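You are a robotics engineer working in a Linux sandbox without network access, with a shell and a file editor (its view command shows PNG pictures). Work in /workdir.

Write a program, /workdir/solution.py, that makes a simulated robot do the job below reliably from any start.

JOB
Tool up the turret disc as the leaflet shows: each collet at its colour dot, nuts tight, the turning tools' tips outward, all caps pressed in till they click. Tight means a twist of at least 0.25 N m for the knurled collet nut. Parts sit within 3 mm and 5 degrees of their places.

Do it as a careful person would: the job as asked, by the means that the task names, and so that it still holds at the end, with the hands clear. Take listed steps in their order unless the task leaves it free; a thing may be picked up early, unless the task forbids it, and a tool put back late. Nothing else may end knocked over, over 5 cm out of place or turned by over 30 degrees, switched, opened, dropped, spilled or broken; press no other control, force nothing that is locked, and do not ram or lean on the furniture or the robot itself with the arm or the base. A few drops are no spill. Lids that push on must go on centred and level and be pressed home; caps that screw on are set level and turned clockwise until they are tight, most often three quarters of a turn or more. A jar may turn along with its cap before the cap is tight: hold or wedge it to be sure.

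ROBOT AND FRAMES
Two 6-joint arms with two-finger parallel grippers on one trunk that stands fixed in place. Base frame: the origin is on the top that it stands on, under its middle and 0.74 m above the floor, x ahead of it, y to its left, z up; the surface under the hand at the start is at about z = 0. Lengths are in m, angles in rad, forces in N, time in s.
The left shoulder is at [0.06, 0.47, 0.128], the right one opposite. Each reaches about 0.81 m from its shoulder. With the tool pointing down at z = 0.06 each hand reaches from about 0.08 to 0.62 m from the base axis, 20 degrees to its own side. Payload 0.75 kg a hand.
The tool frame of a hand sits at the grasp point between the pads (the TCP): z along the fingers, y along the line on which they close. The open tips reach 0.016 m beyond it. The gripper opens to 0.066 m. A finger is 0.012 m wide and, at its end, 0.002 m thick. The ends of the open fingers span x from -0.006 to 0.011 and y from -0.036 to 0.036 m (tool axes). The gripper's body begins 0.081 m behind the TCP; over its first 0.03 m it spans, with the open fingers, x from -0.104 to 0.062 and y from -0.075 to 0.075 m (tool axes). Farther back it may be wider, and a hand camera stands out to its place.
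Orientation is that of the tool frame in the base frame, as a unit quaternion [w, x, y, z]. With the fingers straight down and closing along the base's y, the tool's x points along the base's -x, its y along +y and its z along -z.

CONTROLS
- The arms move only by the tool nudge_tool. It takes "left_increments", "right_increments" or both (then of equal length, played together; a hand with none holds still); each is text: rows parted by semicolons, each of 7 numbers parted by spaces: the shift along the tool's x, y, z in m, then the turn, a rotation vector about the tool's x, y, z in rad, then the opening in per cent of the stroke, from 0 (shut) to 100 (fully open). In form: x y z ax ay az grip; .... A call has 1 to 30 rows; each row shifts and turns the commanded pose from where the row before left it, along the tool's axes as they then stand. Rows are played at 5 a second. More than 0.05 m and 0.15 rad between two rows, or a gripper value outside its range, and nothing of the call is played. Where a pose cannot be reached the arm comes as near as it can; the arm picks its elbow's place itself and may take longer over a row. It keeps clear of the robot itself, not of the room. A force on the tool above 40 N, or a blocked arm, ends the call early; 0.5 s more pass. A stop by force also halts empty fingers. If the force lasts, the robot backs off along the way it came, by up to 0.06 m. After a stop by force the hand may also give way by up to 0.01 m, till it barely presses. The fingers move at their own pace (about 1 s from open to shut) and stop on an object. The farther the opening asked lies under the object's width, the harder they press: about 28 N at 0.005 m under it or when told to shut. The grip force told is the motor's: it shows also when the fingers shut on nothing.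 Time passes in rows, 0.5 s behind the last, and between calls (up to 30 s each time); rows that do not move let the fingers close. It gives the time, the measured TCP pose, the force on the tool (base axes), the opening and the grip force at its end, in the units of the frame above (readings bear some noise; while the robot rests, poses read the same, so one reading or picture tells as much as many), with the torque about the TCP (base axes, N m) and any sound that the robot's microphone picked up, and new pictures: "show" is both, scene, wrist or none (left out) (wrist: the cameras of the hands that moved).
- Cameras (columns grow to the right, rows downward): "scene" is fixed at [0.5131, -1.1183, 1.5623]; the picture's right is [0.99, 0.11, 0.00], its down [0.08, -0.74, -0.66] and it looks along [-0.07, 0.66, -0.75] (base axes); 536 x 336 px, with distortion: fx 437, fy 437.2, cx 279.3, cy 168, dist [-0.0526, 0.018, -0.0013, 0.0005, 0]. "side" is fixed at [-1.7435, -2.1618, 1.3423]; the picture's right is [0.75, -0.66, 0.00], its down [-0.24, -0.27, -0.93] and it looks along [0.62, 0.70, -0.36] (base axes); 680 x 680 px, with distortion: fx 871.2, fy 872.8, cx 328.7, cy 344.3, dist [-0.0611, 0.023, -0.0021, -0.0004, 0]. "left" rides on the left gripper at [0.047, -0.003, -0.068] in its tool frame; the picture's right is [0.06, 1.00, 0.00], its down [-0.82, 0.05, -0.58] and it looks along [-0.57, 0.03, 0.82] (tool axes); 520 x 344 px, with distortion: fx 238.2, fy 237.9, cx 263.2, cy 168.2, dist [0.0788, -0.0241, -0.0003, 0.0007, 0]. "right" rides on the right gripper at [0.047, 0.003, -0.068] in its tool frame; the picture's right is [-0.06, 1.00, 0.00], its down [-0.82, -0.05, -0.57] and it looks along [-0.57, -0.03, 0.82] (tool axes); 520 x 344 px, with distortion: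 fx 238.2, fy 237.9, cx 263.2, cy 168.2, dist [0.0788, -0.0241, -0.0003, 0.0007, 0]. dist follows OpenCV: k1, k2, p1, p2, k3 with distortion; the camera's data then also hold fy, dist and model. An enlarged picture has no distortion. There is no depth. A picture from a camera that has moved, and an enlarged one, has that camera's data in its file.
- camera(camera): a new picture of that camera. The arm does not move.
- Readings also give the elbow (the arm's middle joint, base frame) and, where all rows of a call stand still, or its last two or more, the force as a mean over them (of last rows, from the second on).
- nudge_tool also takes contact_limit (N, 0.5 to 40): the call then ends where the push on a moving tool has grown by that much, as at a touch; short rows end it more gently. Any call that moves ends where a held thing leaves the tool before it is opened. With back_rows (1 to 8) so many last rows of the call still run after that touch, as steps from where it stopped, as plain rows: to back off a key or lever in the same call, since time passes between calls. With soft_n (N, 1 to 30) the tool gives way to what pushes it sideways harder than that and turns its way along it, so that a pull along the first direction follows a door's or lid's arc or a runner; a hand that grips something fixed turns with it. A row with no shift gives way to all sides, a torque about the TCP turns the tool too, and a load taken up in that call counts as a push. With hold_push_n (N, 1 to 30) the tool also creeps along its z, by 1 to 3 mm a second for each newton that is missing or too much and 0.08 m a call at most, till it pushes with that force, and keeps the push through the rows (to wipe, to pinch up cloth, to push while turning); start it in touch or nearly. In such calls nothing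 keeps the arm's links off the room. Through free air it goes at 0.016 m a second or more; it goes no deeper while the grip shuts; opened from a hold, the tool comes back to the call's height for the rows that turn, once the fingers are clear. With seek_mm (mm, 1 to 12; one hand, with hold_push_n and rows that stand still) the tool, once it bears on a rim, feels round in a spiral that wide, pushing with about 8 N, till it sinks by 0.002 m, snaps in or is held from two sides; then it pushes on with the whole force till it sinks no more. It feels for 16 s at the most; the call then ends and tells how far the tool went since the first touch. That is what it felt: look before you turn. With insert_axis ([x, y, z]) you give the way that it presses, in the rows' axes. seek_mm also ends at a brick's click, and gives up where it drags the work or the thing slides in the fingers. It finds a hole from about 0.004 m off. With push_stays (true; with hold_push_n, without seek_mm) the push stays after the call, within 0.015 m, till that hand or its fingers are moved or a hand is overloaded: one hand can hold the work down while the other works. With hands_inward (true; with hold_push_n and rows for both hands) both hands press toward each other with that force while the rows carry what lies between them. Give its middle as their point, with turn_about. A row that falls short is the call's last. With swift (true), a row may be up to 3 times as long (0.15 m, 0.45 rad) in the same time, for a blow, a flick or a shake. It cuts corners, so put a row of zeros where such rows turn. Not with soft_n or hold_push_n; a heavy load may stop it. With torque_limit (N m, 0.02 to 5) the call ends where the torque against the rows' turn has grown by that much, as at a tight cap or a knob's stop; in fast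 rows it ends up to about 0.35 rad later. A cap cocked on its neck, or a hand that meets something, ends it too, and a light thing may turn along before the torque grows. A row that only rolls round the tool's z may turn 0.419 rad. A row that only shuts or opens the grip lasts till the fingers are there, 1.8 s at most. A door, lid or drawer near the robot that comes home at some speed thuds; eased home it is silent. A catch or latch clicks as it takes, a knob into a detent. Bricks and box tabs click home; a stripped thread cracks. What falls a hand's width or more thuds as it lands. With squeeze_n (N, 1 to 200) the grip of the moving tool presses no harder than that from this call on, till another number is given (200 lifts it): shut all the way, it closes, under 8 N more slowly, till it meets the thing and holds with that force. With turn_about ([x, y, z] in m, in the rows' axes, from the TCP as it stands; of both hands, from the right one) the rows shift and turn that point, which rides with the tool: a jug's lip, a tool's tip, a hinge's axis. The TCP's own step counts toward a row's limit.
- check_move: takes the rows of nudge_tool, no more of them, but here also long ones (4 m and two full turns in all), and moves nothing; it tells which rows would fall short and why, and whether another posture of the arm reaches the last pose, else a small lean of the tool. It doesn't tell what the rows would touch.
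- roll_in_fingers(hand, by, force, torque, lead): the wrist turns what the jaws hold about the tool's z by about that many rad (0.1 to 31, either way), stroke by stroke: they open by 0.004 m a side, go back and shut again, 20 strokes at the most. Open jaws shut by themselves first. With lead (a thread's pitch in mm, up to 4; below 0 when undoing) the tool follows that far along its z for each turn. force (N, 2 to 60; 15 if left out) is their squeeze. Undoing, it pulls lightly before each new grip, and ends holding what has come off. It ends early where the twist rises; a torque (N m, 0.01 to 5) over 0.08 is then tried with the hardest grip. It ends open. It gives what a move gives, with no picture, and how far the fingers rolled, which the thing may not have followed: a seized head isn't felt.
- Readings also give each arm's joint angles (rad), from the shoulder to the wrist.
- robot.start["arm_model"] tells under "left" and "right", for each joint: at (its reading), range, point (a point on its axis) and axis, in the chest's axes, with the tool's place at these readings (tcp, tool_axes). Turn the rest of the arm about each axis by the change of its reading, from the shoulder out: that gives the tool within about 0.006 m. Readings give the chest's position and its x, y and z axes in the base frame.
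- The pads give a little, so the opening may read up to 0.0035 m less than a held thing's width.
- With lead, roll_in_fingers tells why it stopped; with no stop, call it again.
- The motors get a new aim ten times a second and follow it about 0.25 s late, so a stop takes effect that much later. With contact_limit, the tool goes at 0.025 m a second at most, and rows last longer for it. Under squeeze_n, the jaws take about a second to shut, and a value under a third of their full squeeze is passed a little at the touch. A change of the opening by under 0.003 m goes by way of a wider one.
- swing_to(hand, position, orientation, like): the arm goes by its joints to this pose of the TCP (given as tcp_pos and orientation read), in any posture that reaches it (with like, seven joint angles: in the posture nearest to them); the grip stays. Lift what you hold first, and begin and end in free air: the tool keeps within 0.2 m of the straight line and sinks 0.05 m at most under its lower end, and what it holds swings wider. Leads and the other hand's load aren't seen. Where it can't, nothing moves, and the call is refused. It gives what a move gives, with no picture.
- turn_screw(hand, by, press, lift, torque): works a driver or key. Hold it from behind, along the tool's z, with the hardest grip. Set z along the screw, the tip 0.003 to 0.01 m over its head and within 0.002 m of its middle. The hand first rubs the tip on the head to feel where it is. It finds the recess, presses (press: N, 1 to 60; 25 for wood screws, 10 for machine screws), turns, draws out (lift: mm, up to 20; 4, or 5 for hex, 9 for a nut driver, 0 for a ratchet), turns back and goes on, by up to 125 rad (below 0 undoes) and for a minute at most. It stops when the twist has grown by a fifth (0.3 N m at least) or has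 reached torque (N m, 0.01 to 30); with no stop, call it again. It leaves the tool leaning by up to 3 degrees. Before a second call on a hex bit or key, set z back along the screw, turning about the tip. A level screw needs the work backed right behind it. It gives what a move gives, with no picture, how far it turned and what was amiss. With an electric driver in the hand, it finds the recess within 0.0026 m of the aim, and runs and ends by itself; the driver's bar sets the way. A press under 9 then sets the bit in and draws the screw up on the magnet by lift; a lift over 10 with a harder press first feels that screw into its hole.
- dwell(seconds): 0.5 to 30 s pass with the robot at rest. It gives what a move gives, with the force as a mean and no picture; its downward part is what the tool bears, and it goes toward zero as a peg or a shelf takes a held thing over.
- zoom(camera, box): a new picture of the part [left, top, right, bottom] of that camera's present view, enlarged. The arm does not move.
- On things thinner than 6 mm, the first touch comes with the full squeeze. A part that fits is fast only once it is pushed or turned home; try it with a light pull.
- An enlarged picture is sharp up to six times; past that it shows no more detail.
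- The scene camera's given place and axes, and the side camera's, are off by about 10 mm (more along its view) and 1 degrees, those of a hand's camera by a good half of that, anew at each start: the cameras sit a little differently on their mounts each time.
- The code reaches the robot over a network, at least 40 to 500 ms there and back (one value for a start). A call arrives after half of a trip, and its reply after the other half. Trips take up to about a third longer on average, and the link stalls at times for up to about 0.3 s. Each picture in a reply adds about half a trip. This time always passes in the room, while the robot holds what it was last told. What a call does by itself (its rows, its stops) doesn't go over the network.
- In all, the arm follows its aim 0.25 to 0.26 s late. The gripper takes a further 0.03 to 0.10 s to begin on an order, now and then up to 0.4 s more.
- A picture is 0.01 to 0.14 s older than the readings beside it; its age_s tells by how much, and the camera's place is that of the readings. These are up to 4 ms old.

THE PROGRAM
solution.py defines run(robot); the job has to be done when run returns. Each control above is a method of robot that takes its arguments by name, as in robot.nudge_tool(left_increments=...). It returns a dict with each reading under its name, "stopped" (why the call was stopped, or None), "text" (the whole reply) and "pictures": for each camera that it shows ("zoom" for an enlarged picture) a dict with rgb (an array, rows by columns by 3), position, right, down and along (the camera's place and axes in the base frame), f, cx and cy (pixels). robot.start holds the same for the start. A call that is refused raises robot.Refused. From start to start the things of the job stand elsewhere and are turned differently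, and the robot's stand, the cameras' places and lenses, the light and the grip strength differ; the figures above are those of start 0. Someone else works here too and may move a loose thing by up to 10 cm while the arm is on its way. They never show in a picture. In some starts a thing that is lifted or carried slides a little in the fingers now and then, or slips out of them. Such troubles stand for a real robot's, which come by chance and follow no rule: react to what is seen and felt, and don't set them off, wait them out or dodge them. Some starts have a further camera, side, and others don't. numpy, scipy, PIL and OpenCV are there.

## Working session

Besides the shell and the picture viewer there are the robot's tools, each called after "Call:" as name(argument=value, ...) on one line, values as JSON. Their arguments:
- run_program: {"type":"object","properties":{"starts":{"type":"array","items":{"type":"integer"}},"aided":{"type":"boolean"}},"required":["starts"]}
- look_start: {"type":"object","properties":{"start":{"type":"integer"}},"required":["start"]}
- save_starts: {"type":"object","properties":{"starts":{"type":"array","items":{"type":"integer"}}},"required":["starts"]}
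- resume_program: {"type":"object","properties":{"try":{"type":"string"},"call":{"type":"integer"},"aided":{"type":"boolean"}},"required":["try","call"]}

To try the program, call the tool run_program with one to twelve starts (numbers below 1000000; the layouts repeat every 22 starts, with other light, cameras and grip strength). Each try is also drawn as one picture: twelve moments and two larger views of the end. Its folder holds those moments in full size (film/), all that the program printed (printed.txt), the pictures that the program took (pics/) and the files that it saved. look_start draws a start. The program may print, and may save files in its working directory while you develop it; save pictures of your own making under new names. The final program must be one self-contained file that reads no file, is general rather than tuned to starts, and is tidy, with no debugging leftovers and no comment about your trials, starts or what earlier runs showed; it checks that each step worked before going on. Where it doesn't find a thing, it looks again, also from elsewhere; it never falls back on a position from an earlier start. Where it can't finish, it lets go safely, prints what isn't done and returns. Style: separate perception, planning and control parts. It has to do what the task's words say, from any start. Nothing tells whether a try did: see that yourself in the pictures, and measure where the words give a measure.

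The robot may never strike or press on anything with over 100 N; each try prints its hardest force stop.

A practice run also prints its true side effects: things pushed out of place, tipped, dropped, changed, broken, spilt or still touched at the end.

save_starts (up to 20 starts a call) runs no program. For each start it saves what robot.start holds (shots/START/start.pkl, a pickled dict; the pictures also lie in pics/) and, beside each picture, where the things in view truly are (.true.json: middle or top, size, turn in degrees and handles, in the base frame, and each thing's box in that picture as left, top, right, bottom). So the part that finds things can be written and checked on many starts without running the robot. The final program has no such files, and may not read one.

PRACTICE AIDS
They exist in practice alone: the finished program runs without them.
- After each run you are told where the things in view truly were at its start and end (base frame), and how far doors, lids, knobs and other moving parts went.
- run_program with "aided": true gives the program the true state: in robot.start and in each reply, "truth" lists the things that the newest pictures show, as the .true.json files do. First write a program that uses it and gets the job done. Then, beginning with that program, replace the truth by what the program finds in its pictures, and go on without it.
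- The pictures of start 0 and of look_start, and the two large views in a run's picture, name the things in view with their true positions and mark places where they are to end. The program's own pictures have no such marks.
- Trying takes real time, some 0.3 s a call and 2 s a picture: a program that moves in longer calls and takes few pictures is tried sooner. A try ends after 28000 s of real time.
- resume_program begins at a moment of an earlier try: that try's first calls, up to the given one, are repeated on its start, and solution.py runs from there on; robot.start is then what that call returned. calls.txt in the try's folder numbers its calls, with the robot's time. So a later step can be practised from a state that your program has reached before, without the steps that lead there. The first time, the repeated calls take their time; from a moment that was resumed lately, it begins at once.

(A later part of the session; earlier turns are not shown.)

Call:
run_program(starts=[157,158,160,161,163,165,166,170])

```text
start 157: the program ran to its end; ended at 2651 s after 1646 calls; force stops 0; side effects: none; picture: runs/043_start157/film.png
truly, at the start (base frame, m): collet holder middle [0.481, 0.511, 0.037], turned -53.0 degrees; red collet middle [0.358, -0.136, 0.038], turned -85.0 degrees; gold spot drill middle [0.422, -0.109, 0.037], turned -85.0 degrees; collet holder middle [0.271, 0.349, 0.023], turned 96.0 degrees; yellow collet middle [0.364, -0.21, 0.038], turned -85.0 degrees; black twist drill middle [0.426, -0.157, 0.042], turned -85.0 degrees; collet holder middle [0.347, 0.536, 0.037], turned 22.0 degrees; green collet middle [0.37, -0.285, 0.038], turned -85.0 degrees; silver reamer middle [0.43, -0.205, 0.041], turned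 -85.0 degrees; turning holder middle [0.224, 0.221, 0.037], turned -36.0 degrees; black facing tool middle [0.425, -0.254, 0.039], turned -85.0 degrees; turning holder middle [0.608, 0.326, 0.037], turned 14.0 degrees; silver threading tool middle [0.429, -0.302, 0.039], turned -85.0 degrees; knurled collet nut middle [0.104, -0.032, 0.013], turned -40.0 degrees; knurled collet nut middle [0.248, -0.217, 0.013], turned 91.0 degrees; knurled collet nut middle [0.098, -0.297, 0.013], turned 165.0 degrees
truly, at the end (base frame, m): collet holder middle [0.442, -0.022, 0.065], turned -47.0 degrees; red collet middle [0.298, -0.022, 0.096], turned -101.0 degrees; gold spot drill middle [0.298, -0.022, 0.111], turned -89.0 degrees; collet holder middle [0.298, -0.022, 0.065], turned 132.0 degrees; yellow collet middle [0.442, -0.023, 0.096], turned -36.0 degrees; black twist drill middle [0.442, -0.023, 0.116], turned -110.0 degrees; collet holder middle [0.37, 0.152, 0.065], turned -92.0 degrees; green collet middle [0.37, 0.152, 0.096], turned 58.0 degrees; silver reamer middle [0.37, 0.152, 0.115], turned 29.0 degrees; turning holder middle [0.472, 0.05, 0.065], turned 180.0 degrees; black facing tool middle [0.259, 0.05, 0.113], turned -91.0 degrees; turning holder middle [0.268, 0.05, 0.065], turned -2.0 degrees; silver threading tool middle [0.48, 0.05, 0.113], turned 90.0 degrees; knurled collet nut middle [0.298, -0.022, 0.104], turned -9.0 degrees; knurled collet nut middle [0.37, 0.152, 0.104], turned 177.0 degrees; knurled collet nut middle [0.442, -0.022, 0.104], turned -35.0 degrees
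the blue cap at station 3: something keeps the left hand from the blue cap
DROP blue cap [300. 270. 109.]
the blue cap at station 6: the blue cap slipped from the left hand
DROP turning holder [309. 134. 130.]
the turning holder at station 5: the turning holder slipped from the left hand
DROP twist drill [ 434. -130.  124.]
the twist drill at station 4: the twist drill slipped from the right hand
DROP nut [107. -30.  98.]
the nut at station 7: the nut slipped from the left hand
DROP threading tool [ 349. -243.  130.]
the threading tool at station 5: the threading tool slipped from the right hand
The disc is tooled up.
calls 1646 troubles 6 MB 298 real 2172

start 158: the program ran to its end; ended at 2694 s after 1660 calls; force stops 1, the hardest at 41 N; side effects: none; picture: runs/043_start158/film.png
truly, at the start (base frame, m): collet holder middle [0.213, 0.578, 0.037], turned 139.0 degrees; red collet middle [0.358, -0.083, 0.038], turned -99.0 degrees; gold spot drill middle [0.427, -0.073, 0.037], turned -99.0 degrees; collet holder middle [0.561, 0.367, 0.037], turned 66.0 degrees; yellow collet middle [0.346, -0.157, 0.038], turned -99.0 degrees; black twist drill middle [0.419, -0.121, 0.042], turned -99.0 degrees; collet holder middle [0.18, 0.227, 0.037], turned 45.0 degrees; green collet middle [0.334, -0.231, 0.038], turned -99.0 degrees; silver reamer middle [0.412, -0.168, 0.041], turned -99.0 degrees; turning holder middle [0.424, 0.543, 0.037], turned 37.0 degrees; black facing tool middle [0.395, -0.214, 0.039], turned -99.0 degrees; turning holder middle [0.478, 0.175, 0.037], turned -24.0 degrees; silver threading tool middle [0.388, -0.261, 0.039], turned -99.0 degrees; knurled collet nut middle [0.095, -0.085, 0.013], turned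 25.0 degrees; knurled collet nut middle [0.231, -0.224, 0.013], turned -78.0 degrees; knurled collet nut middle [0.124, -0.214, 0.013], turned 70.0 degrees
truly, at the end (base frame, m): collet holder middle [0.32, 0.202, 0.065], turned -92.0 degrees; red collet middle [0.248, 0.028, 0.096], turned -62.0 degrees; collet holder middle [0.248, 0.028, 0.065], turned -48.0 degrees; yellow collet middle [0.392, 0.028, 0.096], turned -55.0 degrees; black twist drill middle [0.392, 0.028, 0.116], turned -1.0 degrees; collet holder middle [0.392, 0.028, 0.065], turned -48.0 degrees; green collet middle [0.32, 0.202, 0.096], turned -165.0 degrees; silver reamer middle [0.32, 0.202, 0.115], turned 12.0 degrees; turning holder middle [0.218, 0.1, 0.065], turned -91.0 degrees; black facing tool middle [0.21, 0.1, 0.113], turned -91.0 degrees; turning holder middle [0.422, 0.1, 0.065], turned -91.0 degrees; silver threading tool middle [0.43, 0.1, 0.113], turned 90.0 degrees; knurled collet nut middle [0.248, 0.028, 0.104], turned 72.0 degrees; knurled collet nut middle [0.392, 0.028, 0.104], turned 102.0 degrees; knurled collet nut middle [0.32, 0.202, 0.104], turned 37.0 degrees; blue blanking cap middle [0.32, -0.002, 0.06], turned -27.0 degrees
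DROP blue cap [203. 504. 106.]
the blue cap at station 8: the blue cap slipped from the left hand
DROP collet holder [443. 126. 156.]
the collet holder at station 4: the collet holder slipped from the left hand
the collet holder at station 7: the left arm was stopped on its way: a pose was out of reach
the collet holder at station 7: something keeps the left hand from the collet holder
the collet holder at station 7: the left arm was stopped on its way: a pose was out of reach
DROP nut [133. -49. 118.]
the nut at station 7: the nut slipped from the left hand
DROP facing tool [ 385. -116.  195.]
the facing tool at station 1: the facing tool slipped from the right hand
The disc is tooled up.
calls 1660 troubles 7 MB 341 real 2185

start 160: the program ran to its end; ended at 3384 s after 1839 calls; force stops 5, the hardest at 40 N; side effects: none; picture: runs/043_start160/film.png
truly, at the start (base frame, m): collet holder middle [0.594, 0.277, 0.037], turned -58.0 degrees; red collet middle [0.461, -0.233, 0.038], turned -107.0 degrees; gold spot drill middle [0.53, -0.232, 0.037], turned -107.0 degrees; collet holder middle [0.165, 0.364, 0.037], turned 16.0 degrees; yellow collet middle [0.439, -0.304, 0.038], turned -107.0 degrees; black twist drill middle [0.516, -0.278, 0.042], turned -107.0 degrees; collet holder middle [0.536, 0.005, 0.037], turned -104.0 degrees; green collet middle [0.417, -0.376, 0.038], turned -107.0 degrees; silver reamer middle [0.502, -0.324, 0.041], turned -107.0 degrees; turning holder middle [0.245, 0.439, 0.037], turned -101.0 degrees; black facing tool middle [0.48, -0.367, 0.039], turned -107.0 degrees; turning holder middle [0.566, 0.401, 0.037], turned -96.0 degrees; silver threading tool middle [0.466, -0.413, 0.039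], turned -107.0 degrees; knurled collet nut middle [0.239, -0.213, 0.013], turned 170.0 degrees; knurled collet nut middle [0.332, -0.315, 0.013], turned 9.0 degrees; knurled collet nut middle [0.071, -0.307, 0.013], turned -50.0 degrees
truly, at the end (base frame, m): collet holder middle [0.442, -0.072, 0.065], turned 133.0 degrees; red collet middle [0.298, -0.072, 0.096], turned -69.0 degrees; gold spot drill middle [0.298, -0.072, 0.111], turned -110.0 degrees; collet holder middle [0.298, -0.072, 0.065], turned -138.0 degrees; yellow collet middle [0.442, -0.072, 0.096], turned -111.0 degrees; black twist drill middle [0.442, -0.072, 0.116], turned -77.0 degrees; collet holder middle [0.37, 0.102, 0.065], turned -2.0 degrees; green collet middle [0.37, 0.102, 0.096], turned -91.0 degrees; silver reamer middle [0.37, 0.102, 0.115], turned 28.0 degrees; turning holder middle [0.472, 0.0, 0.065], turned 0.0 degrees; black facing tool middle [0.417, -0.164, 0.035], turned -98.0 degrees; turning holder middle [0.268, 0.0, 0.065], turned 180.0 degrees; silver threading tool middle [0.48, 0.0, 0.113], turned 90.0 degrees; knurled collet nut middle [0.442, -0.072, 0.104], turned 45.0 degrees; knurled collet nut middle [0.298, -0.072, 0.104], turned 30.0 degrees; knurled collet nut middle [0.37, 0.102, 0.104], turned 74.0 degrees
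the blue cap at station 3: the fingers shut to 0 mm on the blue cap
DROP blue cap [214. 157. 106.]
the blue cap at station 6: the blue cap slipped from the left hand
DROP collet holder [324. 128. 164.]
the collet holder at station 4: the collet holder slipped from the left hand
the collet holder at station 4: the left arm was stopped on its way: stopped in row 6 (left hand): the force on the tool passed its limit at 40 N (the readings are from after the stop); the commanded pose is now the measured one
the collet holder at station 4: the left arm was stopped on its way: stopped in row 4 (left hand): the force on the tool passed its limit at 40 N (the readings are from after the stop); the commanded pose is now the measured one
the collet holder at station 7: the left arm was stopped on its way: stopped in row 5 (left hand): the force on the tool passed its limit at 40 N (the readings are from after the stop); the commanded pose is now the measured one
the collet holder at station 7: the left arm was stopped on its way: stopped in row 6 (left hand): the force on the tool passed its limit at 40 N (the readings are from after the stop); the commanded pose is now the measured one
DROP green collet [ 423. -308.  116.]
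the green collet at station 7: the green collet slipped from the right hand
DROP nut [ 347. -295.  118.]
the nut at station 4: the nut slipped from the right hand
DROP facing tool [ 419. -164.  184.]
the facing tool at station 1: the facing tool slipped from the right hand
GAVE UP the facing tool at station 1 no facing tool was found
The disc is tooled up.
calls 1839 troubles 10 MB 355 real 2825

start 161: the program ran to its end; ended at 3106 s after 1673 calls; force stops 1, the hardest at 40 N; side effects: none; picture: runs/043_start161/film.png
truly, at the start (base frame, m): collet holder middle [0.577, 0.451, 0.037], turned 7.0 degrees; red collet middle [0.419, -0.096, 0.038], turned -103.0 degrees; gold spot drill middle [0.488, -0.091, 0.037], turned -103.0 degrees; collet holder middle [0.551, 0.18, 0.037], turned -160.0 degrees; yellow collet middle [0.401, -0.169, 0.038], turned -103.0 degrees; black twist drill middle [0.477, -0.137, 0.042], turned -103.0 degrees; collet holder middle [0.51, 0.279, 0.037], turned 66.0 degrees; green collet middle [0.384, -0.242, 0.038], turned -103.0 degrees; silver reamer middle [0.466, -0.184, 0.041], turned -103.0 degrees; turning holder middle [0.141, 0.402, 0.048], turned 63.0 degrees; black facing tool middle [0.446, -0.229, 0.039], turned -103.0 degrees; turning holder middle [0.204, 0.537, 0.037], turned -121.0 degrees; silver threading tool middle [0.436, -0.276, 0.039], turned -103.0 degrees; knurled collet nut middle [0.413, -0.009, 0.013], turned -176.0 degrees; knurled collet nut middle [0.098, 0.015, 0.013], turned -167.0 degrees; knurled collet nut middle [0.296, -0.211, 0.013], turned 147.0 degrees
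truly, at the end (base frame, m): collet holder middle [0.37, 0.252, 0.065], turned 87.0 degrees; red collet middle [0.298, 0.078, 0.096], turned -71.0 degrees; gold spot drill middle [0.298, 0.078, 0.111], turned 14.0 degrees; collet holder middle [0.298, 0.078, 0.065], turned -138.0 degrees; yellow collet middle [0.442, 0.078, 0.096], turned -25.0 degrees; black twist drill middle [0.442, 0.078, 0.116], turned -3.0 degrees; collet holder middle [0.442, 0.078, 0.065], turned 42.0 degrees; green collet middle [0.37, 0.252, 0.096], turned -92.0 degrees; silver reamer middle [0.37, 0.252, 0.115], turned 105.0 degrees; turning holder middle [0.268, 0.15, 0.065], turned -89.0 degrees; black facing tool middle [0.26, 0.15, 0.113], turned -90.0 degrees; turning holder middle [0.472, 0.15, 0.065], turned -90.0 degrees; silver threading tool middle [0.48, 0.15, 0.113], turned 90.0 degrees; knurled collet nut middle [0.298, 0.078, 0.104], turned 133.0 degrees; knurled collet nut middle [0.37, 0.252, 0.104], turned 169.0 degrees; knurled collet nut middle [0.442, 0.078, 0.104], turned -74.0 degrees
the blue cap at station 8: something keeps the left hand from the blue cap
the blue cap at station 8: something keeps the left hand from the blue cap
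the blue cap at station 8: something keeps the left hand from the blue cap
the blue cap at station 8: something keeps the left hand from the blue cap
the blue cap at station 8: something keeps the left hand from the blue cap
the blue cap at station 8: the left arm was stopped on its way: stopped in row 3 (left hand): the force on the tool passed its limit at 40 N (the readings are from after the stop); the commanded pose is now the measured one
the blue cap at station 8: something keeps the left hand from the blue cap
the blue cap at station 8: something keeps the left hand from the blue cap
the blue cap at station 8: something keeps the left hand from the blue cap
the blue cap at station 8: something keeps the left hand from the blue cap
GAVE UP the blue cap at station 8 too much went wrong with the blue cap at station 8
the collet holder at station 2: the collet holder slipped from the left hand
DROP turning holder [153. 289. 106.]
the turning holder at station 1: the turning holder slipped from the left hand
DROP green collet [291. -12.  94.]
the green collet at station 7: the green collet slipped from the right hand
the green collet at station 7: the green collet slipped from the right hand
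DROP reamer [252. -47. 103.]
the reamer at station 7: the reamer slipped from the right hand
DROP threading tool [ 381. -237.  106.]
the threading tool at station 5: the threading tool slipped from the right hand
The disc is tooled up.
calls 1673 troubles 15 MB 307 real 2534

start 163: the program ran to its end; ended at 3588 s after 2140 calls; force stops 0; side effects: none; picture: runs/043_start163/film.png
truly, at the start (base frame, m): collet holder middle [0.377, 0.605, 0.037], turned -42.0 degrees; red collet middle [0.371, -0.098, 0.038], turned -77.0 degrees; gold spot drill middle [0.431, -0.064, 0.037], turned -77.0 degrees; collet holder middle [0.574, 0.406, 0.037], turned -107.0 degrees; yellow collet middle [0.388, -0.172, 0.038], turned -77.0 degrees; black twist drill middle [0.441, -0.11, 0.042], turned -77.0 degrees; collet holder middle [0.244, 0.315, 0.037], turned 5.0 degrees; green collet middle [0.404, -0.245, 0.038], turned -77.0 degrees; silver reamer middle [0.452, -0.157, 0.041], turned -77.0 degrees; turning holder middle [0.52, 0.267, 0.037], turned 35.0 degrees; black facing tool middle [0.454, -0.206, 0.039], turned -77.0 degrees; turning holder middle [0.209, 0.573, 0.037], turned -153.0 degrees; silver threading tool middle [0.465, -0.253, 0.039], turned -77.0 degrees; knurled collet nut middle [0.09, 0.007, 0.013], turned 154.0 degrees; knurled collet nut middle [0.23, -0.02, 0.013], turned -52.0 degrees; knurled collet nut middle [0.258, -0.22, 0.013], turned 13.0 degrees
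truly, at the end (base frame, m): collet holder middle [0.442, 0.078, 0.065], turned -138.0 degrees; red collet middle [0.298, 0.078, 0.096], turned -95.0 degrees; gold spot drill middle [0.298, 0.077, 0.111], turned -158.0 degrees; collet holder middle [0.298, 0.078, 0.065], turned 133.0 degrees; yellow collet middle [0.442, 0.078, 0.096], turned 91.0 degrees; black twist drill middle [0.442, 0.078, 0.116], turned 27.0 degrees; collet holder middle [0.37, 0.252, 0.065], turned 87.0 degrees; green collet middle [0.371, 0.252, 0.096], turned 117.0 degrees; silver reamer middle [0.371, 0.252, 0.115], turned 177.0 degrees; turning holder middle [0.472, 0.15, 0.065], turned 90.0 degrees; black facing tool middle [0.449, -0.209, 0.039], turned -77.0 degrees; turning holder middle [0.249, 0.764, 0.023], turned 122.0 degrees; silver threading tool middle [0.48, 0.15, 0.113], turned 91.0 degrees; knurled collet nut middle [0.442, 0.078, 0.104], turned 173.0 degrees; knurled collet nut middle [0.37, 0.252, 0.104], turned -58.0 degrees; knurled collet nut middle [0.298, 0.078, 0.104], turned 43.0 degrees
DROP collet holder [312. 275. 146.]
the collet holder at station 7: the collet holder slipped from the left hand
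the turning holder at station 5: the turning holder slipped from the left hand
the turning holder at station 1: the fingers shut to 0 mm on the turning holder
the turning holder at station 1: the fingers shut to 0 mm on the turning holder
the turning holder at station 1: the fingers shut to 0 mm on the turning holder
the turning holder at station 1: the fingers shut to 0 mm on the turning holder
the turning holder at station 1: the fingers shut to 0 mm on the turning holder
the turning holder at station 1: the fingers shut to 0 mm on the turning holder
the turning holder at station 1: the fingers shut to 0 mm on the turning holder
the turning holder at station 1: the fingers shut to 0 mm on the turning holder
the turning holder at station 1: the fingers shut to 0 mm on the turning holder
GAVE UP the turning holder at station 1 too much went wrong with the turning holder at station 1
DROP yellow collet [430.  16. 136.]
the yellow collet at station 4: the yellow collet slipped from the right hand
DROP spot drill [321.  52. 162.]
the spot drill at station 2: the spot drill slipped from the right hand
DROP nut [298.  32. 184.]
the nut at station 2: the nut slipped from the right hand
The disc is tooled up.
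calls 2140 troubles 13 MB 330 real 3095

start 165: the program ran to its end; ended at 3158 s after 1874 calls; force stops 0; side effects: none; picture: runs/043_start165/film.png
truly, at the start (base frame, m): collet holder middle [0.486, 0.233, 0.037], turned 15.0 degrees; red collet middle [0.414, -0.142, 0.038], turned -105.0 degrees; gold spot drill middle [0.483, -0.139, 0.037], turned -105.0 degrees; collet holder middle [0.478, 0.343, 0.037], turned 108.0 degrees; yellow collet middle [0.394, -0.215, 0.038], turned -105.0 degrees; black twist drill middle [0.47, -0.186, 0.042], turned -105.0 degrees; collet holder middle [0.211, 0.26, 0.037], turned 86.0 degrees; green collet middle [0.375, -0.287, 0.038], turned -105.0 degrees; silver reamer middle [0.458, -0.232, 0.041], turned -105.0 degrees; turning holder middle [0.38, 0.541, 0.037], turned 12.0 degrees; black facing tool middle [0.437, -0.276, 0.039], turned -105.0 degrees; turning holder middle [0.576, 0.483, 0.037], turned -117.0 degrees; silver threading tool middle [0.425, -0.323, 0.039], turned -105.0 degrees; knurled collet nut middle [0.24, -0.077, 0.013], turned -79.0 degrees; knurled collet nut middle [0.185, -0.185, 0.013], turned 95.0 degrees; knurled collet nut middle [0.141, -0.274, 0.013], turned 176.0 degrees
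truly, at the end (base frame, m): collet holder middle [0.248, 0.028, 0.065], turned -138.0 degrees; red collet middle [0.248, 0.028, 0.096], turned -35.0 degrees; gold spot drill middle [0.248, 0.028, 0.111], turned -64.0 degrees; collet holder middle [0.392, 0.028, 0.065], turned 42.0 degrees; yellow collet middle [0.393, 0.028, 0.095], turned 144.0 degrees; black twist drill middle [0.393, 0.027, 0.116], turned 84.0 degrees; collet holder middle [0.32, 0.202, 0.065], turned -93.0 degrees; green collet middle [0.32, 0.202, 0.096], turned 57.0 degrees; silver reamer middle [0.32, 0.202, 0.115], turned 27.0 degrees; turning holder middle [0.422, 0.1, 0.065], turned -90.0 degrees; black facing tool middle [0.437, -0.23, 0.065], turned -103.0 degrees; turning holder middle [0.218, 0.1, 0.065], turned -89.0 degrees; silver threading tool middle [0.43, 0.1, 0.113], turned 90.0 degrees; knurled collet nut middle [0.248, 0.028, 0.104], turned 138.0 degrees; knurled collet nut middle [0.32, 0.202, 0.104], turned -123.0 degrees; knurled collet nut middle [0.392, 0.028, 0.104], turned -117.0 degrees
the collet holder at station 2: the collet holder is not where it was seen
DROP collet holder [268. 229. 150.]
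the collet holder at station 7: the collet holder slipped from the left hand
DROP yellow collet [ 400. -178.  123.]
the yellow collet at station 4: the yellow collet slipped from the right hand
DROP twist drill [404. -14. 203.]
the twist drill at station 4: the twist drill slipped from the right hand
DROP nut [264.  27. 206.]
the nut at station 7: the nut slipped from the left hand
DROP facing tool [ 432. -235.  187.]
the facing tool at station 1: the facing tool slipped from the right hand
the facing tool at station 1: the facing tool is not where it was seen
the facing tool at station 1: the facing tool is not where it was seen
the facing tool at station 1: the facing tool is not where it was seen
the facing tool at station 1: the facing tool is not where it was seen
the facing tool at station 1: the facing tool is not where it was seen
the facing tool at station 1: the facing tool is not where it was seen
the facing tool at station 1: the facing tool is not where it was seen
GAVE UP the facing tool at station 1 too much went wrong with the facing tool at station 1
The disc is tooled up.
calls 1874 troubles 12 MB 333 real 2662

start 166: the program ran to its end; ended at 3070 s after 1993 calls; force stops 0; side effects: none; picture: runs/043_start166/film.png
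truly, at the start (base frame, m): collet holder middle [0.533, 0.184, 0.037], turned -21.0 degrees; red collet middle [0.414, -0.086, 0.038], turned -84.0 degrees; gold spot drill middle [0.477, -0.058, 0.037], turned -84.0 degrees; collet holder middle [0.217, 0.438, 0.037], turned -108.0 degrees; yellow collet middle [0.422, -0.161, 0.038], turned -84.0 degrees; black twist drill middle [0.483, -0.106, 0.042], turned -84.0 degrees; collet holder middle [0.588, 0.488, 0.037], turned 126.0 degrees; green collet middle [0.43, -0.236, 0.038], turned -84.0 degrees; silver reamer middle [0.488, -0.154, 0.041], turned -84.0 degrees; turning holder middle [0.421, 0.629, 0.037], turned 133.0 degrees; black facing tool middle [0.485, -0.202, 0.039], turned -84.0 degrees; turning holder middle [0.551, 0.381, 0.037], turned -43.0 degrees; silver threading tool middle [0.49, -0.25, 0.039], turned -84.0 degrees; knurled collet nut middle [0.206, 0.077, 0.013], turned -117.0 degrees; knurled collet nut middle [0.234, -0.1, 0.013], turned 132.0 degrees; knurled collet nut middle [0.28, -0.224, 0.013], turned -103.0 degrees
truly, at the end (base frame, m): collet holder middle [0.442, 0.078, 0.065], turned -48.0 degrees; red collet middle [0.298, 0.078, 0.096], turned -54.0 degrees; gold spot drill middle [0.298, 0.078, 0.111], turned -34.0 degrees; collet holder middle [0.37, 0.252, 0.065], turned -2.0 degrees; yellow collet middle [0.442, 0.077, 0.096], turned -17.0 degrees; black twist drill middle [0.442, 0.077, 0.116], turned 123.0 degrees; collet holder middle [0.298, 0.078, 0.065], turned -45.0 degrees; green collet middle [0.371, 0.252, 0.096], turned 84.0 degrees; silver reamer middle [0.37, 0.252, 0.115], turned -33.0 degrees; turning holder middle [0.472, 0.15, 0.065],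 turned 90.0 degrees; black facing tool middle [0.26, 0.15, 0.113], turned -90.0 degrees; turning holder middle [0.268, 0.15, 0.065], turned -90.0 degrees; silver threading tool middle [0.48, 0.15, 0.113], turned 90.0 degrees; knurled collet nut middle [0.027, -0.344, 0.021], turned 107.0 degrees; knurled collet nut middle [0.37, 0.252, 0.104], turned 130.0 degrees; knurled collet nut middle [0.442, 0.078, 0.104], turned 26.0 degrees
DROP blue cap [116. 176. 120.]
the blue cap at station 3: the blue cap slipped from the left hand
DROP collet holder [227. 433. 132.]
the collet holder at station 4: the collet holder slipped from the left hand
the collet holder at station 7: something keeps the left hand from the collet holder
DROP green collet [ 412. -165.  115.]
the green collet at station 7: the green collet slipped from the right hand
DROP twist drill [427. -70. 298.]
the twist drill at station 4: the twist drill slipped from the right hand
DROP nut [278. 122. 178.]
the nut at station 7: the nut slipped from the left hand
the nut at station 2: something keeps the right hand from the nut
the nut at station 2: something keeps the right hand from the nut
the nut at station 2: something keeps the right hand from the nut
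the nut at station 2: something keeps the right hand from the nut
the nut at station 2: something keeps the right hand from the nut
the nut at station 2: something keeps the right hand from the nut
the nut at station 2: something keeps the right hand from the nut
the nut at station 2: something keeps the right hand from the nut
the nut at station 2: something keeps the right hand from the nut
the nut at station 2: something keeps the right hand from the nut
GAVE UP the nut at station 2 too much went wrong with the nut at station 2
DROP threading tool [196. -18. 106.]
the threading tool at station 5: the threading tool slipped from the right hand
The disc is tooled up.
calls 1993 troubles 16 MB 347 real 2492

start 170: the program ran to its end; ended at 5942 s after 3359 calls; force stops 44, the hardest at 55 N; side effects: tu nut2 was dropped, not set down; tu threading was dropped, not set down; tu block1 was dropped, not set down; tu reamer was dropped, not set down; picture: runs/043_start170/film.png
truly, at the start (base frame, m): collet holder middle [0.234, 0.432, 0.037], turned 41.0 degrees; red collet middle [0.482, -0.174, 0.038], turned -98.0 degrees; gold spot drill middle [0.55, -0.162, 0.037], turned -98.0 degrees; collet holder middle [0.192, 0.138, 0.037], turned -60.0 degrees; yellow collet middle [0.472, -0.249, 0.038], turned -98.0 degrees; black twist drill middle [0.543, -0.21, 0.042], turned -98.0 degrees; collet holder middle [0.271, 0.139, 0.037], turned 93.0 degrees; green collet middle [0.462, -0.323, 0.038], turned -98.0 degrees; silver reamer middle [0.537, -0.258, 0.041], turned -98.0 degrees; turning holder middle [0.211, 0.338, 0.037], turned 80.0 degrees; black facing tool middle [0.522, -0.304, 0.039], turned -98.0 degrees; turning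 holder middle [0.553, 0.357, 0.037], turned -35.0 degrees; silver threading tool middle [0.516, -0.352, 0.039], turned -98.0 degrees; knurled collet nut middle [0.316, -0.216, 0.013], turned 96.0 degrees; knurled collet nut middle [0.341, -0.302, 0.013], turned -116.0 degrees; knurled collet nut middle [0.241, -0.272, 0.013], turned -137.0 degrees
truly, at the end (base frame, m): collet holder middle [0.37, 0.102, 0.065], turned -2.0 degrees; red collet middle [0.298, -0.072, 0.095], turned -66.0 degrees; gold spot drill middle [0.298, -0.072, 0.111], turned -88.0 degrees; collet holder middle [0.442, -0.072, 0.065], turned -138.0 degrees; yellow collet middle [0.442, -0.072, 0.095], turned -123.0 degrees; black twist drill middle [0.442, -0.072, 0.116], turned -105.0 degrees; collet holder middle [0.298, -0.072, 0.065], turned 133.0 degrees; green collet middle [0.371, 0.102, 0.096], turned 46.0 degrees; silver reamer middle [0.402, -0.053, 0.074], turned 121.0 degrees; turning holder middle [0.472, 0.0, 0.065], turned -89.0 degrees; black facing tool middle [0.52, -0.306, 0.039], turned -98.0 degrees; turning holder middle [0.76, 0.272, 0.023], turned 33.0 degrees; silver threading tool middle [0.48, 0.0, 0.113], turned 91.0 degrees; knurled collet nut middle [0.442, -0.072, 0.104], turned 18.0 degrees; knurled collet nut middle [0.298, -0.072, 0.104], turned -116.0 degrees; knurled collet nut middle [0.37, 0.102, 0.104], turned -161.0 degrees
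DROP blue cap [365. 184. 109.]
the blue cap at station 6: the blue cap slipped from the left hand
DROP turning holder [519. 254. 170.]
the turning holder at station 1: the turning holder slipped from the left hand
the turning holder at station 1: no hand can get at the turning holder
the turning holder at station 1: no hand can get at the turning holder
the turning holder at station 1: no hand can get at the turning holder
the turning holder at station 1: no hand can get at the turning holder
the turning holder at station 1: no hand can get at the turning holder
the turning holder at station 1: no hand can get at the turning holder
the turning holder at station 1: no hand can get at the turning holder
the turning holder at station 1: no hand can get at the turning holder
GAVE UP the turning holder at station 1 too much went wrong with the turning holder at station 1
DROP yellow collet [ 473. -240.  119.]
the yellow collet at station 4: the yellow collet slipped from the right hand
DROP reamer [407. -76. 202.]
the reamer at station 7: the reamer slipped from the right hand
the reamer at station 7: no hand can get at the reamer
the reamer at station 7: the left arm was stopped on its way: a pose was out of reach
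the reamer at station 7: the left arm was stopped on its way: a pose was out of reach
the reamer at station 7: the left arm was stopped on its way: a pose was out of reach
the reamer at station 7: no hand can get at the reamer
the reamer at station 7: something keeps the right hand from the reamer
GAVE UP the reamer at station 7 too much went wrong with the reamer at station 7
DROP nut [307. -84. 224.]
the nut at station 7: the nut slipped from the right hand
the nut at station 7: the fingers shut to 38 mm on the nut
the nut at station 7: the fingers shut to 0 mm on the nut
the nut at station 4: the nut does not come tight
the nut at station 2: the nut does not come tight
the nut at station 2: the nut does not come tight
the nut at station 2: the nut does not come tight
the nut at station 2: the nut does not come tight
the nut at station 2: the nut does not come tight
DROP threading tool [ 418. -190.  161.]
the threading tool at station 5: the threading tool slipped from the right hand
The disc is tooled up.
calls 3359 troubles 26 MB 338 real 4806
```

```bash
cd /workdir; awk '/== the blue cap at station 8/,/GAVE UP/' runs/043_start161/dev.txt | cut -c1-110 | head -24; awk '/== the nut at station 4/,/== the facing/' runs/043_start170/dev.txt | grep -v "stopped in row" | cut -c1-130 | sed -n '8,34p'
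```

```text
[239] == the blue cap at station 8 t=485 real 435
[239] pick blue cap [ 93.6 380.4  16.3] up 1.0 l p14 h14 w32 c12.1 o48
[241]  pre 0.55 [ 0.1  0.7 -0.6]
[242]      a pose was out of reach
[243]      a pose was out of reach
[243] TROUBLE something keeps the left hand from the blue cap
[265] pick blue cap [ 94.1 382.8  16.7] up 1.0 l p39 h16 w32 c13.9 o48
[267]  pre 0.63 [-0.  -2.8 -0.2]
[269]      a pose was out of reach
[269] TROUBLE something keeps the left hand from the blue cap
[296] pick blue cap [ 94.7 382.8  17.1] up 1.0 l p19 h14 w32 c15.2 o48
[298]  pre 0.66 [-0.1 -1.9  2.3]
[299]      a pose was out of reach
[302]      a pose was out of reach
[302] TROUBLE something keeps the left hand from the blue cap
[324] pick blue cap [ 94.1 382.9  17.1] up 1.0 l p39 h16 w32 c16.1 o48
[326]  pre 0.61 [-0.1 -3.1 -0.3]
[328]      a pose was out of reach
[328] TROUBLE something keeps the left hand from the blue cap
[355] pick blue cap [ 95.1 382.2  16.9] up 1.0 l p19 h14 w32 c17.9 o48
[357]  pre 0.55 [-0.5 -0.7 -0.1]
[358]      a pose was out of reach
[360]      a pose was out of reach
[360] TROUBLE something keeps the left hand from the blue cap
[1882]  seat collet holder 0.54/67 [ 0.7  0.1 -0.2]
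[1900]  lower True (0.3, 0) 0.1,2.2,84 -0.1,1.2,77 -0.4,1.0,69 0.4,0.9,65 0.1,1.0,58 0.6,1.1,52 -0.4,1.2,45 0.6,1.5,42 0.4,1.4,36 
[1907]  done 0.46 [0.3 0.3 6.3] tilt 1.7
[1909]  done 0.56 [0.5 0.  5. ] tilt 0.4
[1918]   stroke -90 tz 0.10 [-9.3 -9.4  0.6] gap 40.8 [443.2 -80.3 120.8]
[1922]   stroke -90 tz 0.10 [-5.8 -8.2  0.9] gap 40.8 [444.4 -80.9 122.4]
[1926]   stroke -90 tz 0.06 [-6.8 -8.7  0.9] gap 40.8 [442.4 -80.8 120.1]
[1930]   stroke -89 tz 0.09 [-8.5 -9.   0. ] gap 40.8 [442.2 -80.5 119.7]
[1934]   stroke -90 tz 0.06 [-9.  -9.2  0.6] gap 40.5 [443.1 -80.6 119.4]
[1938]   stroke -90 tz 0.06 [-8.4 -9.8 -0.8] gap 40.5 [443.  -80.8 118.9]
[1942]   stroke -89 tz 0.07 [-7.1 -8.4  0.4] gap 40.2 [443.2 -80.8 119. ]
[1946]   stroke -90 tz 0.05 [-6.1 -6.8  0. ] gap 40.2 [442.9 -80.7 118.1]
[1950]   stroke -90 tz 0.11 [-5.4 -6.1  1.9] gap 40.2 [442.3 -80.8 118.2]
[1954]   stroke -90 tz 0.06 [ -8.8 -10.7   1.4] gap 40.2 [442.4 -80.4 117.4]
[1958]   stroke -90 tz 0.08 [ -8.3 -10.    0.5] gap 40.2 [443.5 -80.8 116.5]
[1962]   stroke -89 tz 0.16 [-4.9 -8.3  0.6] gap 40.2 [443.7 -80.8 116.2]
[1966]   stroke -17 tz -0.06 [-3.5 -4.3 -4.1] gap 40.5 [443.4 -81.5 116.2]
[1981]   wrench 0.39 friction 0.08 -0.01 0.30 0.20 0.17 0.16 0.07 0.06 0.16 0.33 0.44 0.47 0.42 0.41
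[1983]   stroke -65 tz 0.41 [ 1.6 -2.1  1.1] gap 40.8 [449.6 -80.8 112.7]
[1987]   stroke -4 tz -0.09 [-7.2 -5.4 -3.3] gap 41.3 [443.2 -82.2 110.8]
[2002]   wrench 0.32 friction 0.08 -0.11 0.22 0.31 0.24 0.24 0.20 0.13 0.14 0.21 0.29 0.36 0.39 0.40
[2004]   stroke -66 tz 0.16 [10.5  6.6 -0.1] gap 36.2 [458.8 -82.1 119.6]
[2008]   stroke -4 tz -0.11 [-8.7 -7.2 -2.2] gap 41.3 [443.5 -81.9 113.5]
[2023]   wrench 0.28 friction 0.09 0.01 0.31 0.34 0.28 0.27 0.26 0.07 0.13 0.16 0.20 0.28 0.31 0.37
[2025]   stroke -66 tz 0.15 [ 8.4  2.  -0.1] gap 36.7 [458.4 -82.3 118.8]
[2029]   stroke -4 tz -0.06 [-1.6 -0.7 -2.7] gap 41.3 [443.3 -82.5 114.6]
[2044]   wrench 0.29 friction 0.10 -0.04 0.36 0.38 0.30 0.22 0.21 0.11 0.16 0.14 0.22 0.29 0.30 0.38
```

```bash
cd /workdir && ls src && wc -l src/*.py && cat src/s_fitter.py
```

```text
a_geometry.py
b_kinematics.py
c_view.py
d_catalogue.py
e_fitting.py
f_calibration.py
g_world.py
h_search.py
i_survey.py
j_tracking.py
k_clearance.py
l_grasps.py
m_lookout.py
n_routes.py
o_strokes.py
p_arm.py
q_scout.py
r_handling.py
s_fitter.py
t_job.py
   305 src/a_geometry.py
   123 src/b_kinematics.py
   244 src/c_view.py
   242 src/d_catalogue.py
    45 src/e_fitting.py
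    56 src/f_calibration.py
    81 src/g_world.py
   226 src/h_search.py
    56 src/i_survey.py
    73 src/j_tracking.py
   104 src/k_clearance.py
   242 src/l_grasps.py
    86 src/m_lookout.py
   227 src/n_routes.py
    32 src/o_strokes.py
   248 src/p_arm.py
   148 src/q_scout.py
   120 src/r_handling.py
   225 src/s_fitter.py
   117 src/t_job.py
  3000 total
# =============================================================================
# Control: seating the parts
# =============================================================================

class Fitter:
    """Does one step's work at the disc."""

    # Where each attempt aims, in millimetres off the seat as it is seen: along the fingers' width, and their stroke.
    PROBES = [(0.3, 0), (0.3, 0), (-1, 0), (1.5, 0), (0.3, 0), (0.3, 1.3), (0.3, -1.3), (-2.3, 0), (2.6, 0)]
    GENTLE = 8
    CAP_PUSH = 28
    FLUSH = 4
    TIGHT, FIRM = 0.33, 0.4
    SEEN, LIKELY, SURE = 0.3, 0.27, 0.38

    def __init__(self, crew, scout, handler, step):
        self.crew, self.world, self.scout, self.handler, self.step = crew, crew.world, scout, handler, step
        self.disc = self.world.all_of(DISC)[0]
        self.place = self.disc.frame @ step.place
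        self.mouth = -np.inf if step.over else self.place[2, 3] + step.entry * MM   # the part is hidden below this

    def fitted(self, kind):
        """The thing of a kind that is already fitted at this step's station, or None."""
        return next((thing for thing in self.world.all_of(kind)
                     if thing.fitted and np.linalg.norm((thing.frame - self.place)[:2, 3]) < 0.01), None)

    def sight_seat(self, arm):
        """The small motion from where the seat is held to be to where this hand sees it."""
        error = sight_fixed(self.world, arm.view(), self.disc, self.disc.frame, 8 * MM).frame @ inverse(self.disc.frame)
        if self.step.seat is not DISC:
            seat = self.fitted(self.step.seat)
            view = arm.zoom(apply(seat.frame, seat.shape.corners[seat.shape.corners[:, 2] > 0.02]), 4)
            fit = sight_fixed(self.world, view, seat, error @ seat.frame, 3 * MM)
            if fit.support > self.SEEN:
                error = fit.frame @ inverse(seat.frame)
        return error

    def above(self, arm, target, height):
        """The tool's pose with the held part that many millimetres over the target."""
        return shift(z=height * MM) @ target @ inverse(arm.grip)

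    def insert(self, hold):
        """Put the held part in its seat, unless it has moved so in the fingers that its way must be planned anew."""
        arm, step = self.crew.arm_for(hold), self.step
        thing, planned, hover = arm.held, arm.grip, step.entry + step.over + HOVER
        self.place = shift(z=(self.place - hold.frame)[2, 3]) @ hold.frame
        self.crew.go(arm, raised(arm.chain, self.above(arm, self.place, hover), RUN_UP))
        snaps = self.crew.link.snaps
        for probe in self.PROBES:
            self.handler.check_grip(arm)
            if thing.shape.moved(planned, arm.grip) > 7 * MM:
                return
            arm.move([self.above(arm, self.place, hover)], straight=True, speed=0.07)
            if self.lower(arm, probe) or self.crew.link.snaps > snaps:
                break
            arm.relax()
            off_mouth = abs(self.height_of(thing.frame) - step.entry) > 4.5
            self.lift(arm, hover)
            if off_mouth and not step.kind.stands:
                self.gauge(arm)
                self.lift(arm, hover)
                planned = arm.grip
        else:
            raise Trouble(f"the {thing.kind.name} does not go in")
        if step.kind in CAPS:
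            self.press(arm, snaps)
        arm.relax()
        reached = (thing.frame - self.place)[2, 3] / MM
        thing.frame = self.place
        self.handler.let_go(arm, hold.opening)
        if step.kind in CAPS:
            self.snap_in(arm, thing, snaps)
        elif self.inspect(arm, thing, step.proud, reached) > step.proud + self.FLUSH:
            raise Trouble(f"the {thing.kind.name} has not gone all the way in")
        thing.frame, thing.fitted = self.place, True

    def lift(self, arm, hover):
        """Draw the held part up out of the seat, to where a new attempt begins."""
        arm.glide(self.above(arm, self.place, max(hover - 14, self.height_of(arm.held.frame) + 8)), UP, step=0.014, give=0.03)
        arm.move([raised(arm.chain, self.above(arm, self.place, hover), RUN_UP)], straight=True, speed=0.1)

    def gauge(self, arm):
        """Touch the rim of the seat with the held part's foot, to learn how far it has slid in the fingers."""
        rim, reach = shift(*arm.tool[:3, 1] * 5 * MM) @ self.place, slide_range(arm.held.shape) / MM
        arm.move([self.above(arm, rim, self.step.entry + reach + 6)], straight=True, speed=0.07)
        if not arm.glide(self.above(arm, rim, self.step.entry - reach), -UP, arm.grip[:3, 3], 5 * MM, 4 * MM):
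            arm.grip = arm.grip @ shift(z=(self.step.entry - self.height_of(arm.held.frame)) * MM)
            arm.held.frame = arm.tool @ arm.grip

    def lower(self, arm, probe):
        """Let the held part down into its seat, aiming off by the probe; whether it went in."""
        step, foot, across = self.step, arm.grip[:3, 3], arm.tool[:3, 1]
        target = shift(*(probe[0] * np.cross(across, UP) + probe[1] * across) * MM) @ self.sight_seat(arm) @ self.place
        if step.over and not arm.glide(self.above(arm, target, step.entry + 14), -UP, foot, 7 * MM):
            return False
        arm.glide(self.above(arm, target, step.entry + 2), -UP, foot, 4 * MM)
        return np.linalg.norm((arm.held.frame - target)[:2, 3]) < 1.8 * MM and self.sink(arm, target)

    def sink(self, arm, target):
        """Go down till the held part is home, resists, or is pushed aside; whether it is well inside its seat."""
        step, limit = self.step, np.clip(arm.force[2], 0, 8) + self.GENTLE
        for count in range(16):
            offset = (arm.held.frame - target)[:3, 3] / MM
            height = offset[2]
            astray = np.linalg.norm(offset[:2]) > 3 and not (step.kind.stands and height < step.entry - 8)
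            if height < step.proud + 1 or astray or arm.force[2] > limit or arm.held_back(-UP, 6 * MM):
                break
            stride = min(4 if height > step.entry - 4 else 8, height - step.proud + 1)
            if not arm.nudge(-np.r_[offset[:2] * (count == 0), stride] * MM):
                return False
        inside = step.entry - 2.5 if step.kind in CAPS else max(step.proud + 2.5, (0.6 if arm.sure else 0.3) * step.entry)
        return not astray and height < inside

    def press(self, arm, snaps):
        """Push straight down, harder and harder, until there is a click."""
        for _ in range(9):
            if self.crew.link.snaps > snaps or arm.force[2] > self.CAP_PUSH or not arm.nudge(-UP * 5 * MM):
                break

    def snap_in(self, arm, thing, snaps):
        """Press on a cap with shut fingers until it has clicked."""
        for _ in range(3):
            if self.crew.link.snaps > snaps:
                return
            start, axes = arm.tool, arm.tool[:3, :3]
            self.inspect(arm, thing, self.step.proud, self.step.entry)
            self.crew.go(arm, start)
            tips = finger_shape(0).corners @ axes.T
            lowest = tips[tips[:, 2] < tips[:, 2].min() + 2 * MM].mean(axis=0)
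            tool = pose(apply(thing.frame, (0, 0, thing.shape.bounds[1, 2])) - lowest, axes)
            arm.set_opening(0)
            arm.move([shift(z=0.02) @ tool], straight=True, speed=0.1)
            arm.glide(tool, -UP, step=5 * MM)
            self.press(arm, snaps)
            arm.glide(shift(z=0.03) @ tool, UP, step=0.016, give=0.02)
            arm.opening = arm.STROKE
            arm.move([tool @ shift(z=-BACK_OFF)], straight=True, speed=0.1)
        if self.crew.link.snaps == snaps:
            raise Trouble(f"the {thing.kind.name} does not click in")

    def inspect(self, arm, thing, expected, highest):
        """Look that the part stands on its seat's axis; returns how many millimetres it is above its place."""
        guesses = [shift(z=height * MM) @ self.place for height in (expected, *np.arange(0, highest + 3, 4))]
        guesses += self.askew()
        view = arm.zoom(np.vstack([apply(frame, thing.shape.corners * (1.3, 1.3, 1)) for frame in guesses]), 4)
        score, frame = sight_seated(self.world, [view], thing, guesses, self.mouth)
        if score < self.SURE or abs(self.height_of(frame) - expected) > self.FLUSH:
            score, frame = max((score, frame), self.look_round(thing, guesses), key=lambda seen: seen[0])
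        if score < self.LIKELY:
            thing.fitted = False
            raise Trouble(f"the {thing.kind.name} is not in its seat", thing.middle)
        thing.frame = frame
        if not self.faces_right(frame):
            raise Trouble(f"the {thing.kind.name} does not point outward")
        return self.height_of(frame)

    def askew(self):
        """The poses in which the part could sit turned wrongly: a tool in its pocket, a holder caught on the hub."""
        if self.step.kind in HOLDERS:
            return [shift(z=(HUB_HEIGHT - 1) * MM) @ self.place @ turn(UP, angle * DEG) for angle in range(9, 90, 9)]
        return [self.place @ turn(UP, angle * DEG) for angle in (90, 180, 270) if self.step.kind.symmetry == 1]

    def faces_right(self, frame):
        return self.step.kind.symmetry != 1 or frame[:3, 0] @ self.place[:3, 0] > 0.9

    def look_round(self, thing, guesses):
        views = self.scout.close_ups([apply(self.place, thing.shape.middle)], 0.045, thing)
        return sight_seated(self.world, views, thing, guesses, self.mouth)

    def search_seat(self):
        """Look whether a part that was lost sight of has got into this seat; returns whether it is home there."""
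        step, thing = self.step, Thing(self.step.kind, self.place)
        guesses = [shift(z=height * MM) @ self.place for height in np.arange(step.proud, step.entry, 4)]
        score, thing.frame = self.look_round(thing, guesses)
        if score > self.SURE:
            self.world.things.append(thing)
            if step.kind not in CAPS and self.height_of(thing.frame) < step.proud + self.FLUSH:
                thing.frame, thing.fitted = self.place, True
        return thing.fitted

    def height_of(self, frame):
        middle = self.step.kind.shape.middle
        return (apply(frame, middle) - apply(self.place, middle))[2] / MM

    def tighten(self, nut):
        """Screw a nut down, stroke by stroke, until it has stood a firm twist, or a tight one twice."""
        chain, tools = plan_stroke([arm.chain for arm in self.crew.arms], Obstacles(self.world.bodies(nut)), self.place)
        if chain is None:
            raise Trouble("no hand gets at the nut")
        arm = next(arm for arm in self.crew.arms if arm.chain is chain)
        self.crew.go(arm, tools[0] @ shift(z=-BACK_OFF))
        height = np.clip(self.inspect(arm, nut, self.step.proud, self.step.proud), 0, self.step.proud)
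        arm.opening = NUT_OPENING
        self.crew.go(arm, shift(z=height * MM) @ tools[0] @ shift(z=-BACK_OFF))
        self.handler.reach(arm, nut, shift(z=height * MM) @ tools[0])
        turns, friction, twists = (len(tools) - 1) * STROKE_STEP / (2 * math.pi), [0.1], [0.0, 0.0]
        for _ in range(math.ceil(5.5 / turns)):
            self.handler.shut(arm, nut, NUT.bands[0].width)
            height = max(0.0, height - NUT_LEAD * turns)
            stroke = stroke_from(arm.tool, shift(z=(height - 2) * MM) @ tools)
            resists = arm.move(stroke, straight=True, near=True, torque_limit=0.3)["stopped"]
            friction += [] if resists else [arm.torque[2]]
            arm.set_opening(NUT_OPENING)
            arm.move(stroke_from(arm.tool, shift(z=height * MM) @ tools[::-1]), straight=True)
            twists = sorted(twists + [self.wrench(arm, nut, np.median(friction))]) if resists else twists
            if twists[-1] > self.FIRM or twists[-2] > self.TIGHT:
                break
        else:
            raise Trouble("the nut does not come tight")
        arm.relax()
        self.handler.let_go(arm, NUT_OPENING)
        if self.inspect(arm, nut, 0, self.step.proud) > self.FLUSH:
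            raise Trouble("the nut binds before it is down")
        nut.frame = self.place

    def wrench(self, arm, nut, friction):
        """Twist the nut on by small steps; returns the greatest twist that it stood."""
        self.handler.shut(arm, nut, NUT.bands[0].width)
        axis, most = shift(*apply(arm.tool, PAD[:3, 3])), 0.0
        for _ in range(12):
            arm.steer(axis @ turn(UP, -0.04) @ inverse(axis))
            most = max(most, arm.torque[2] - friction)
            if most > self.FIRM:
                break
        return most
```

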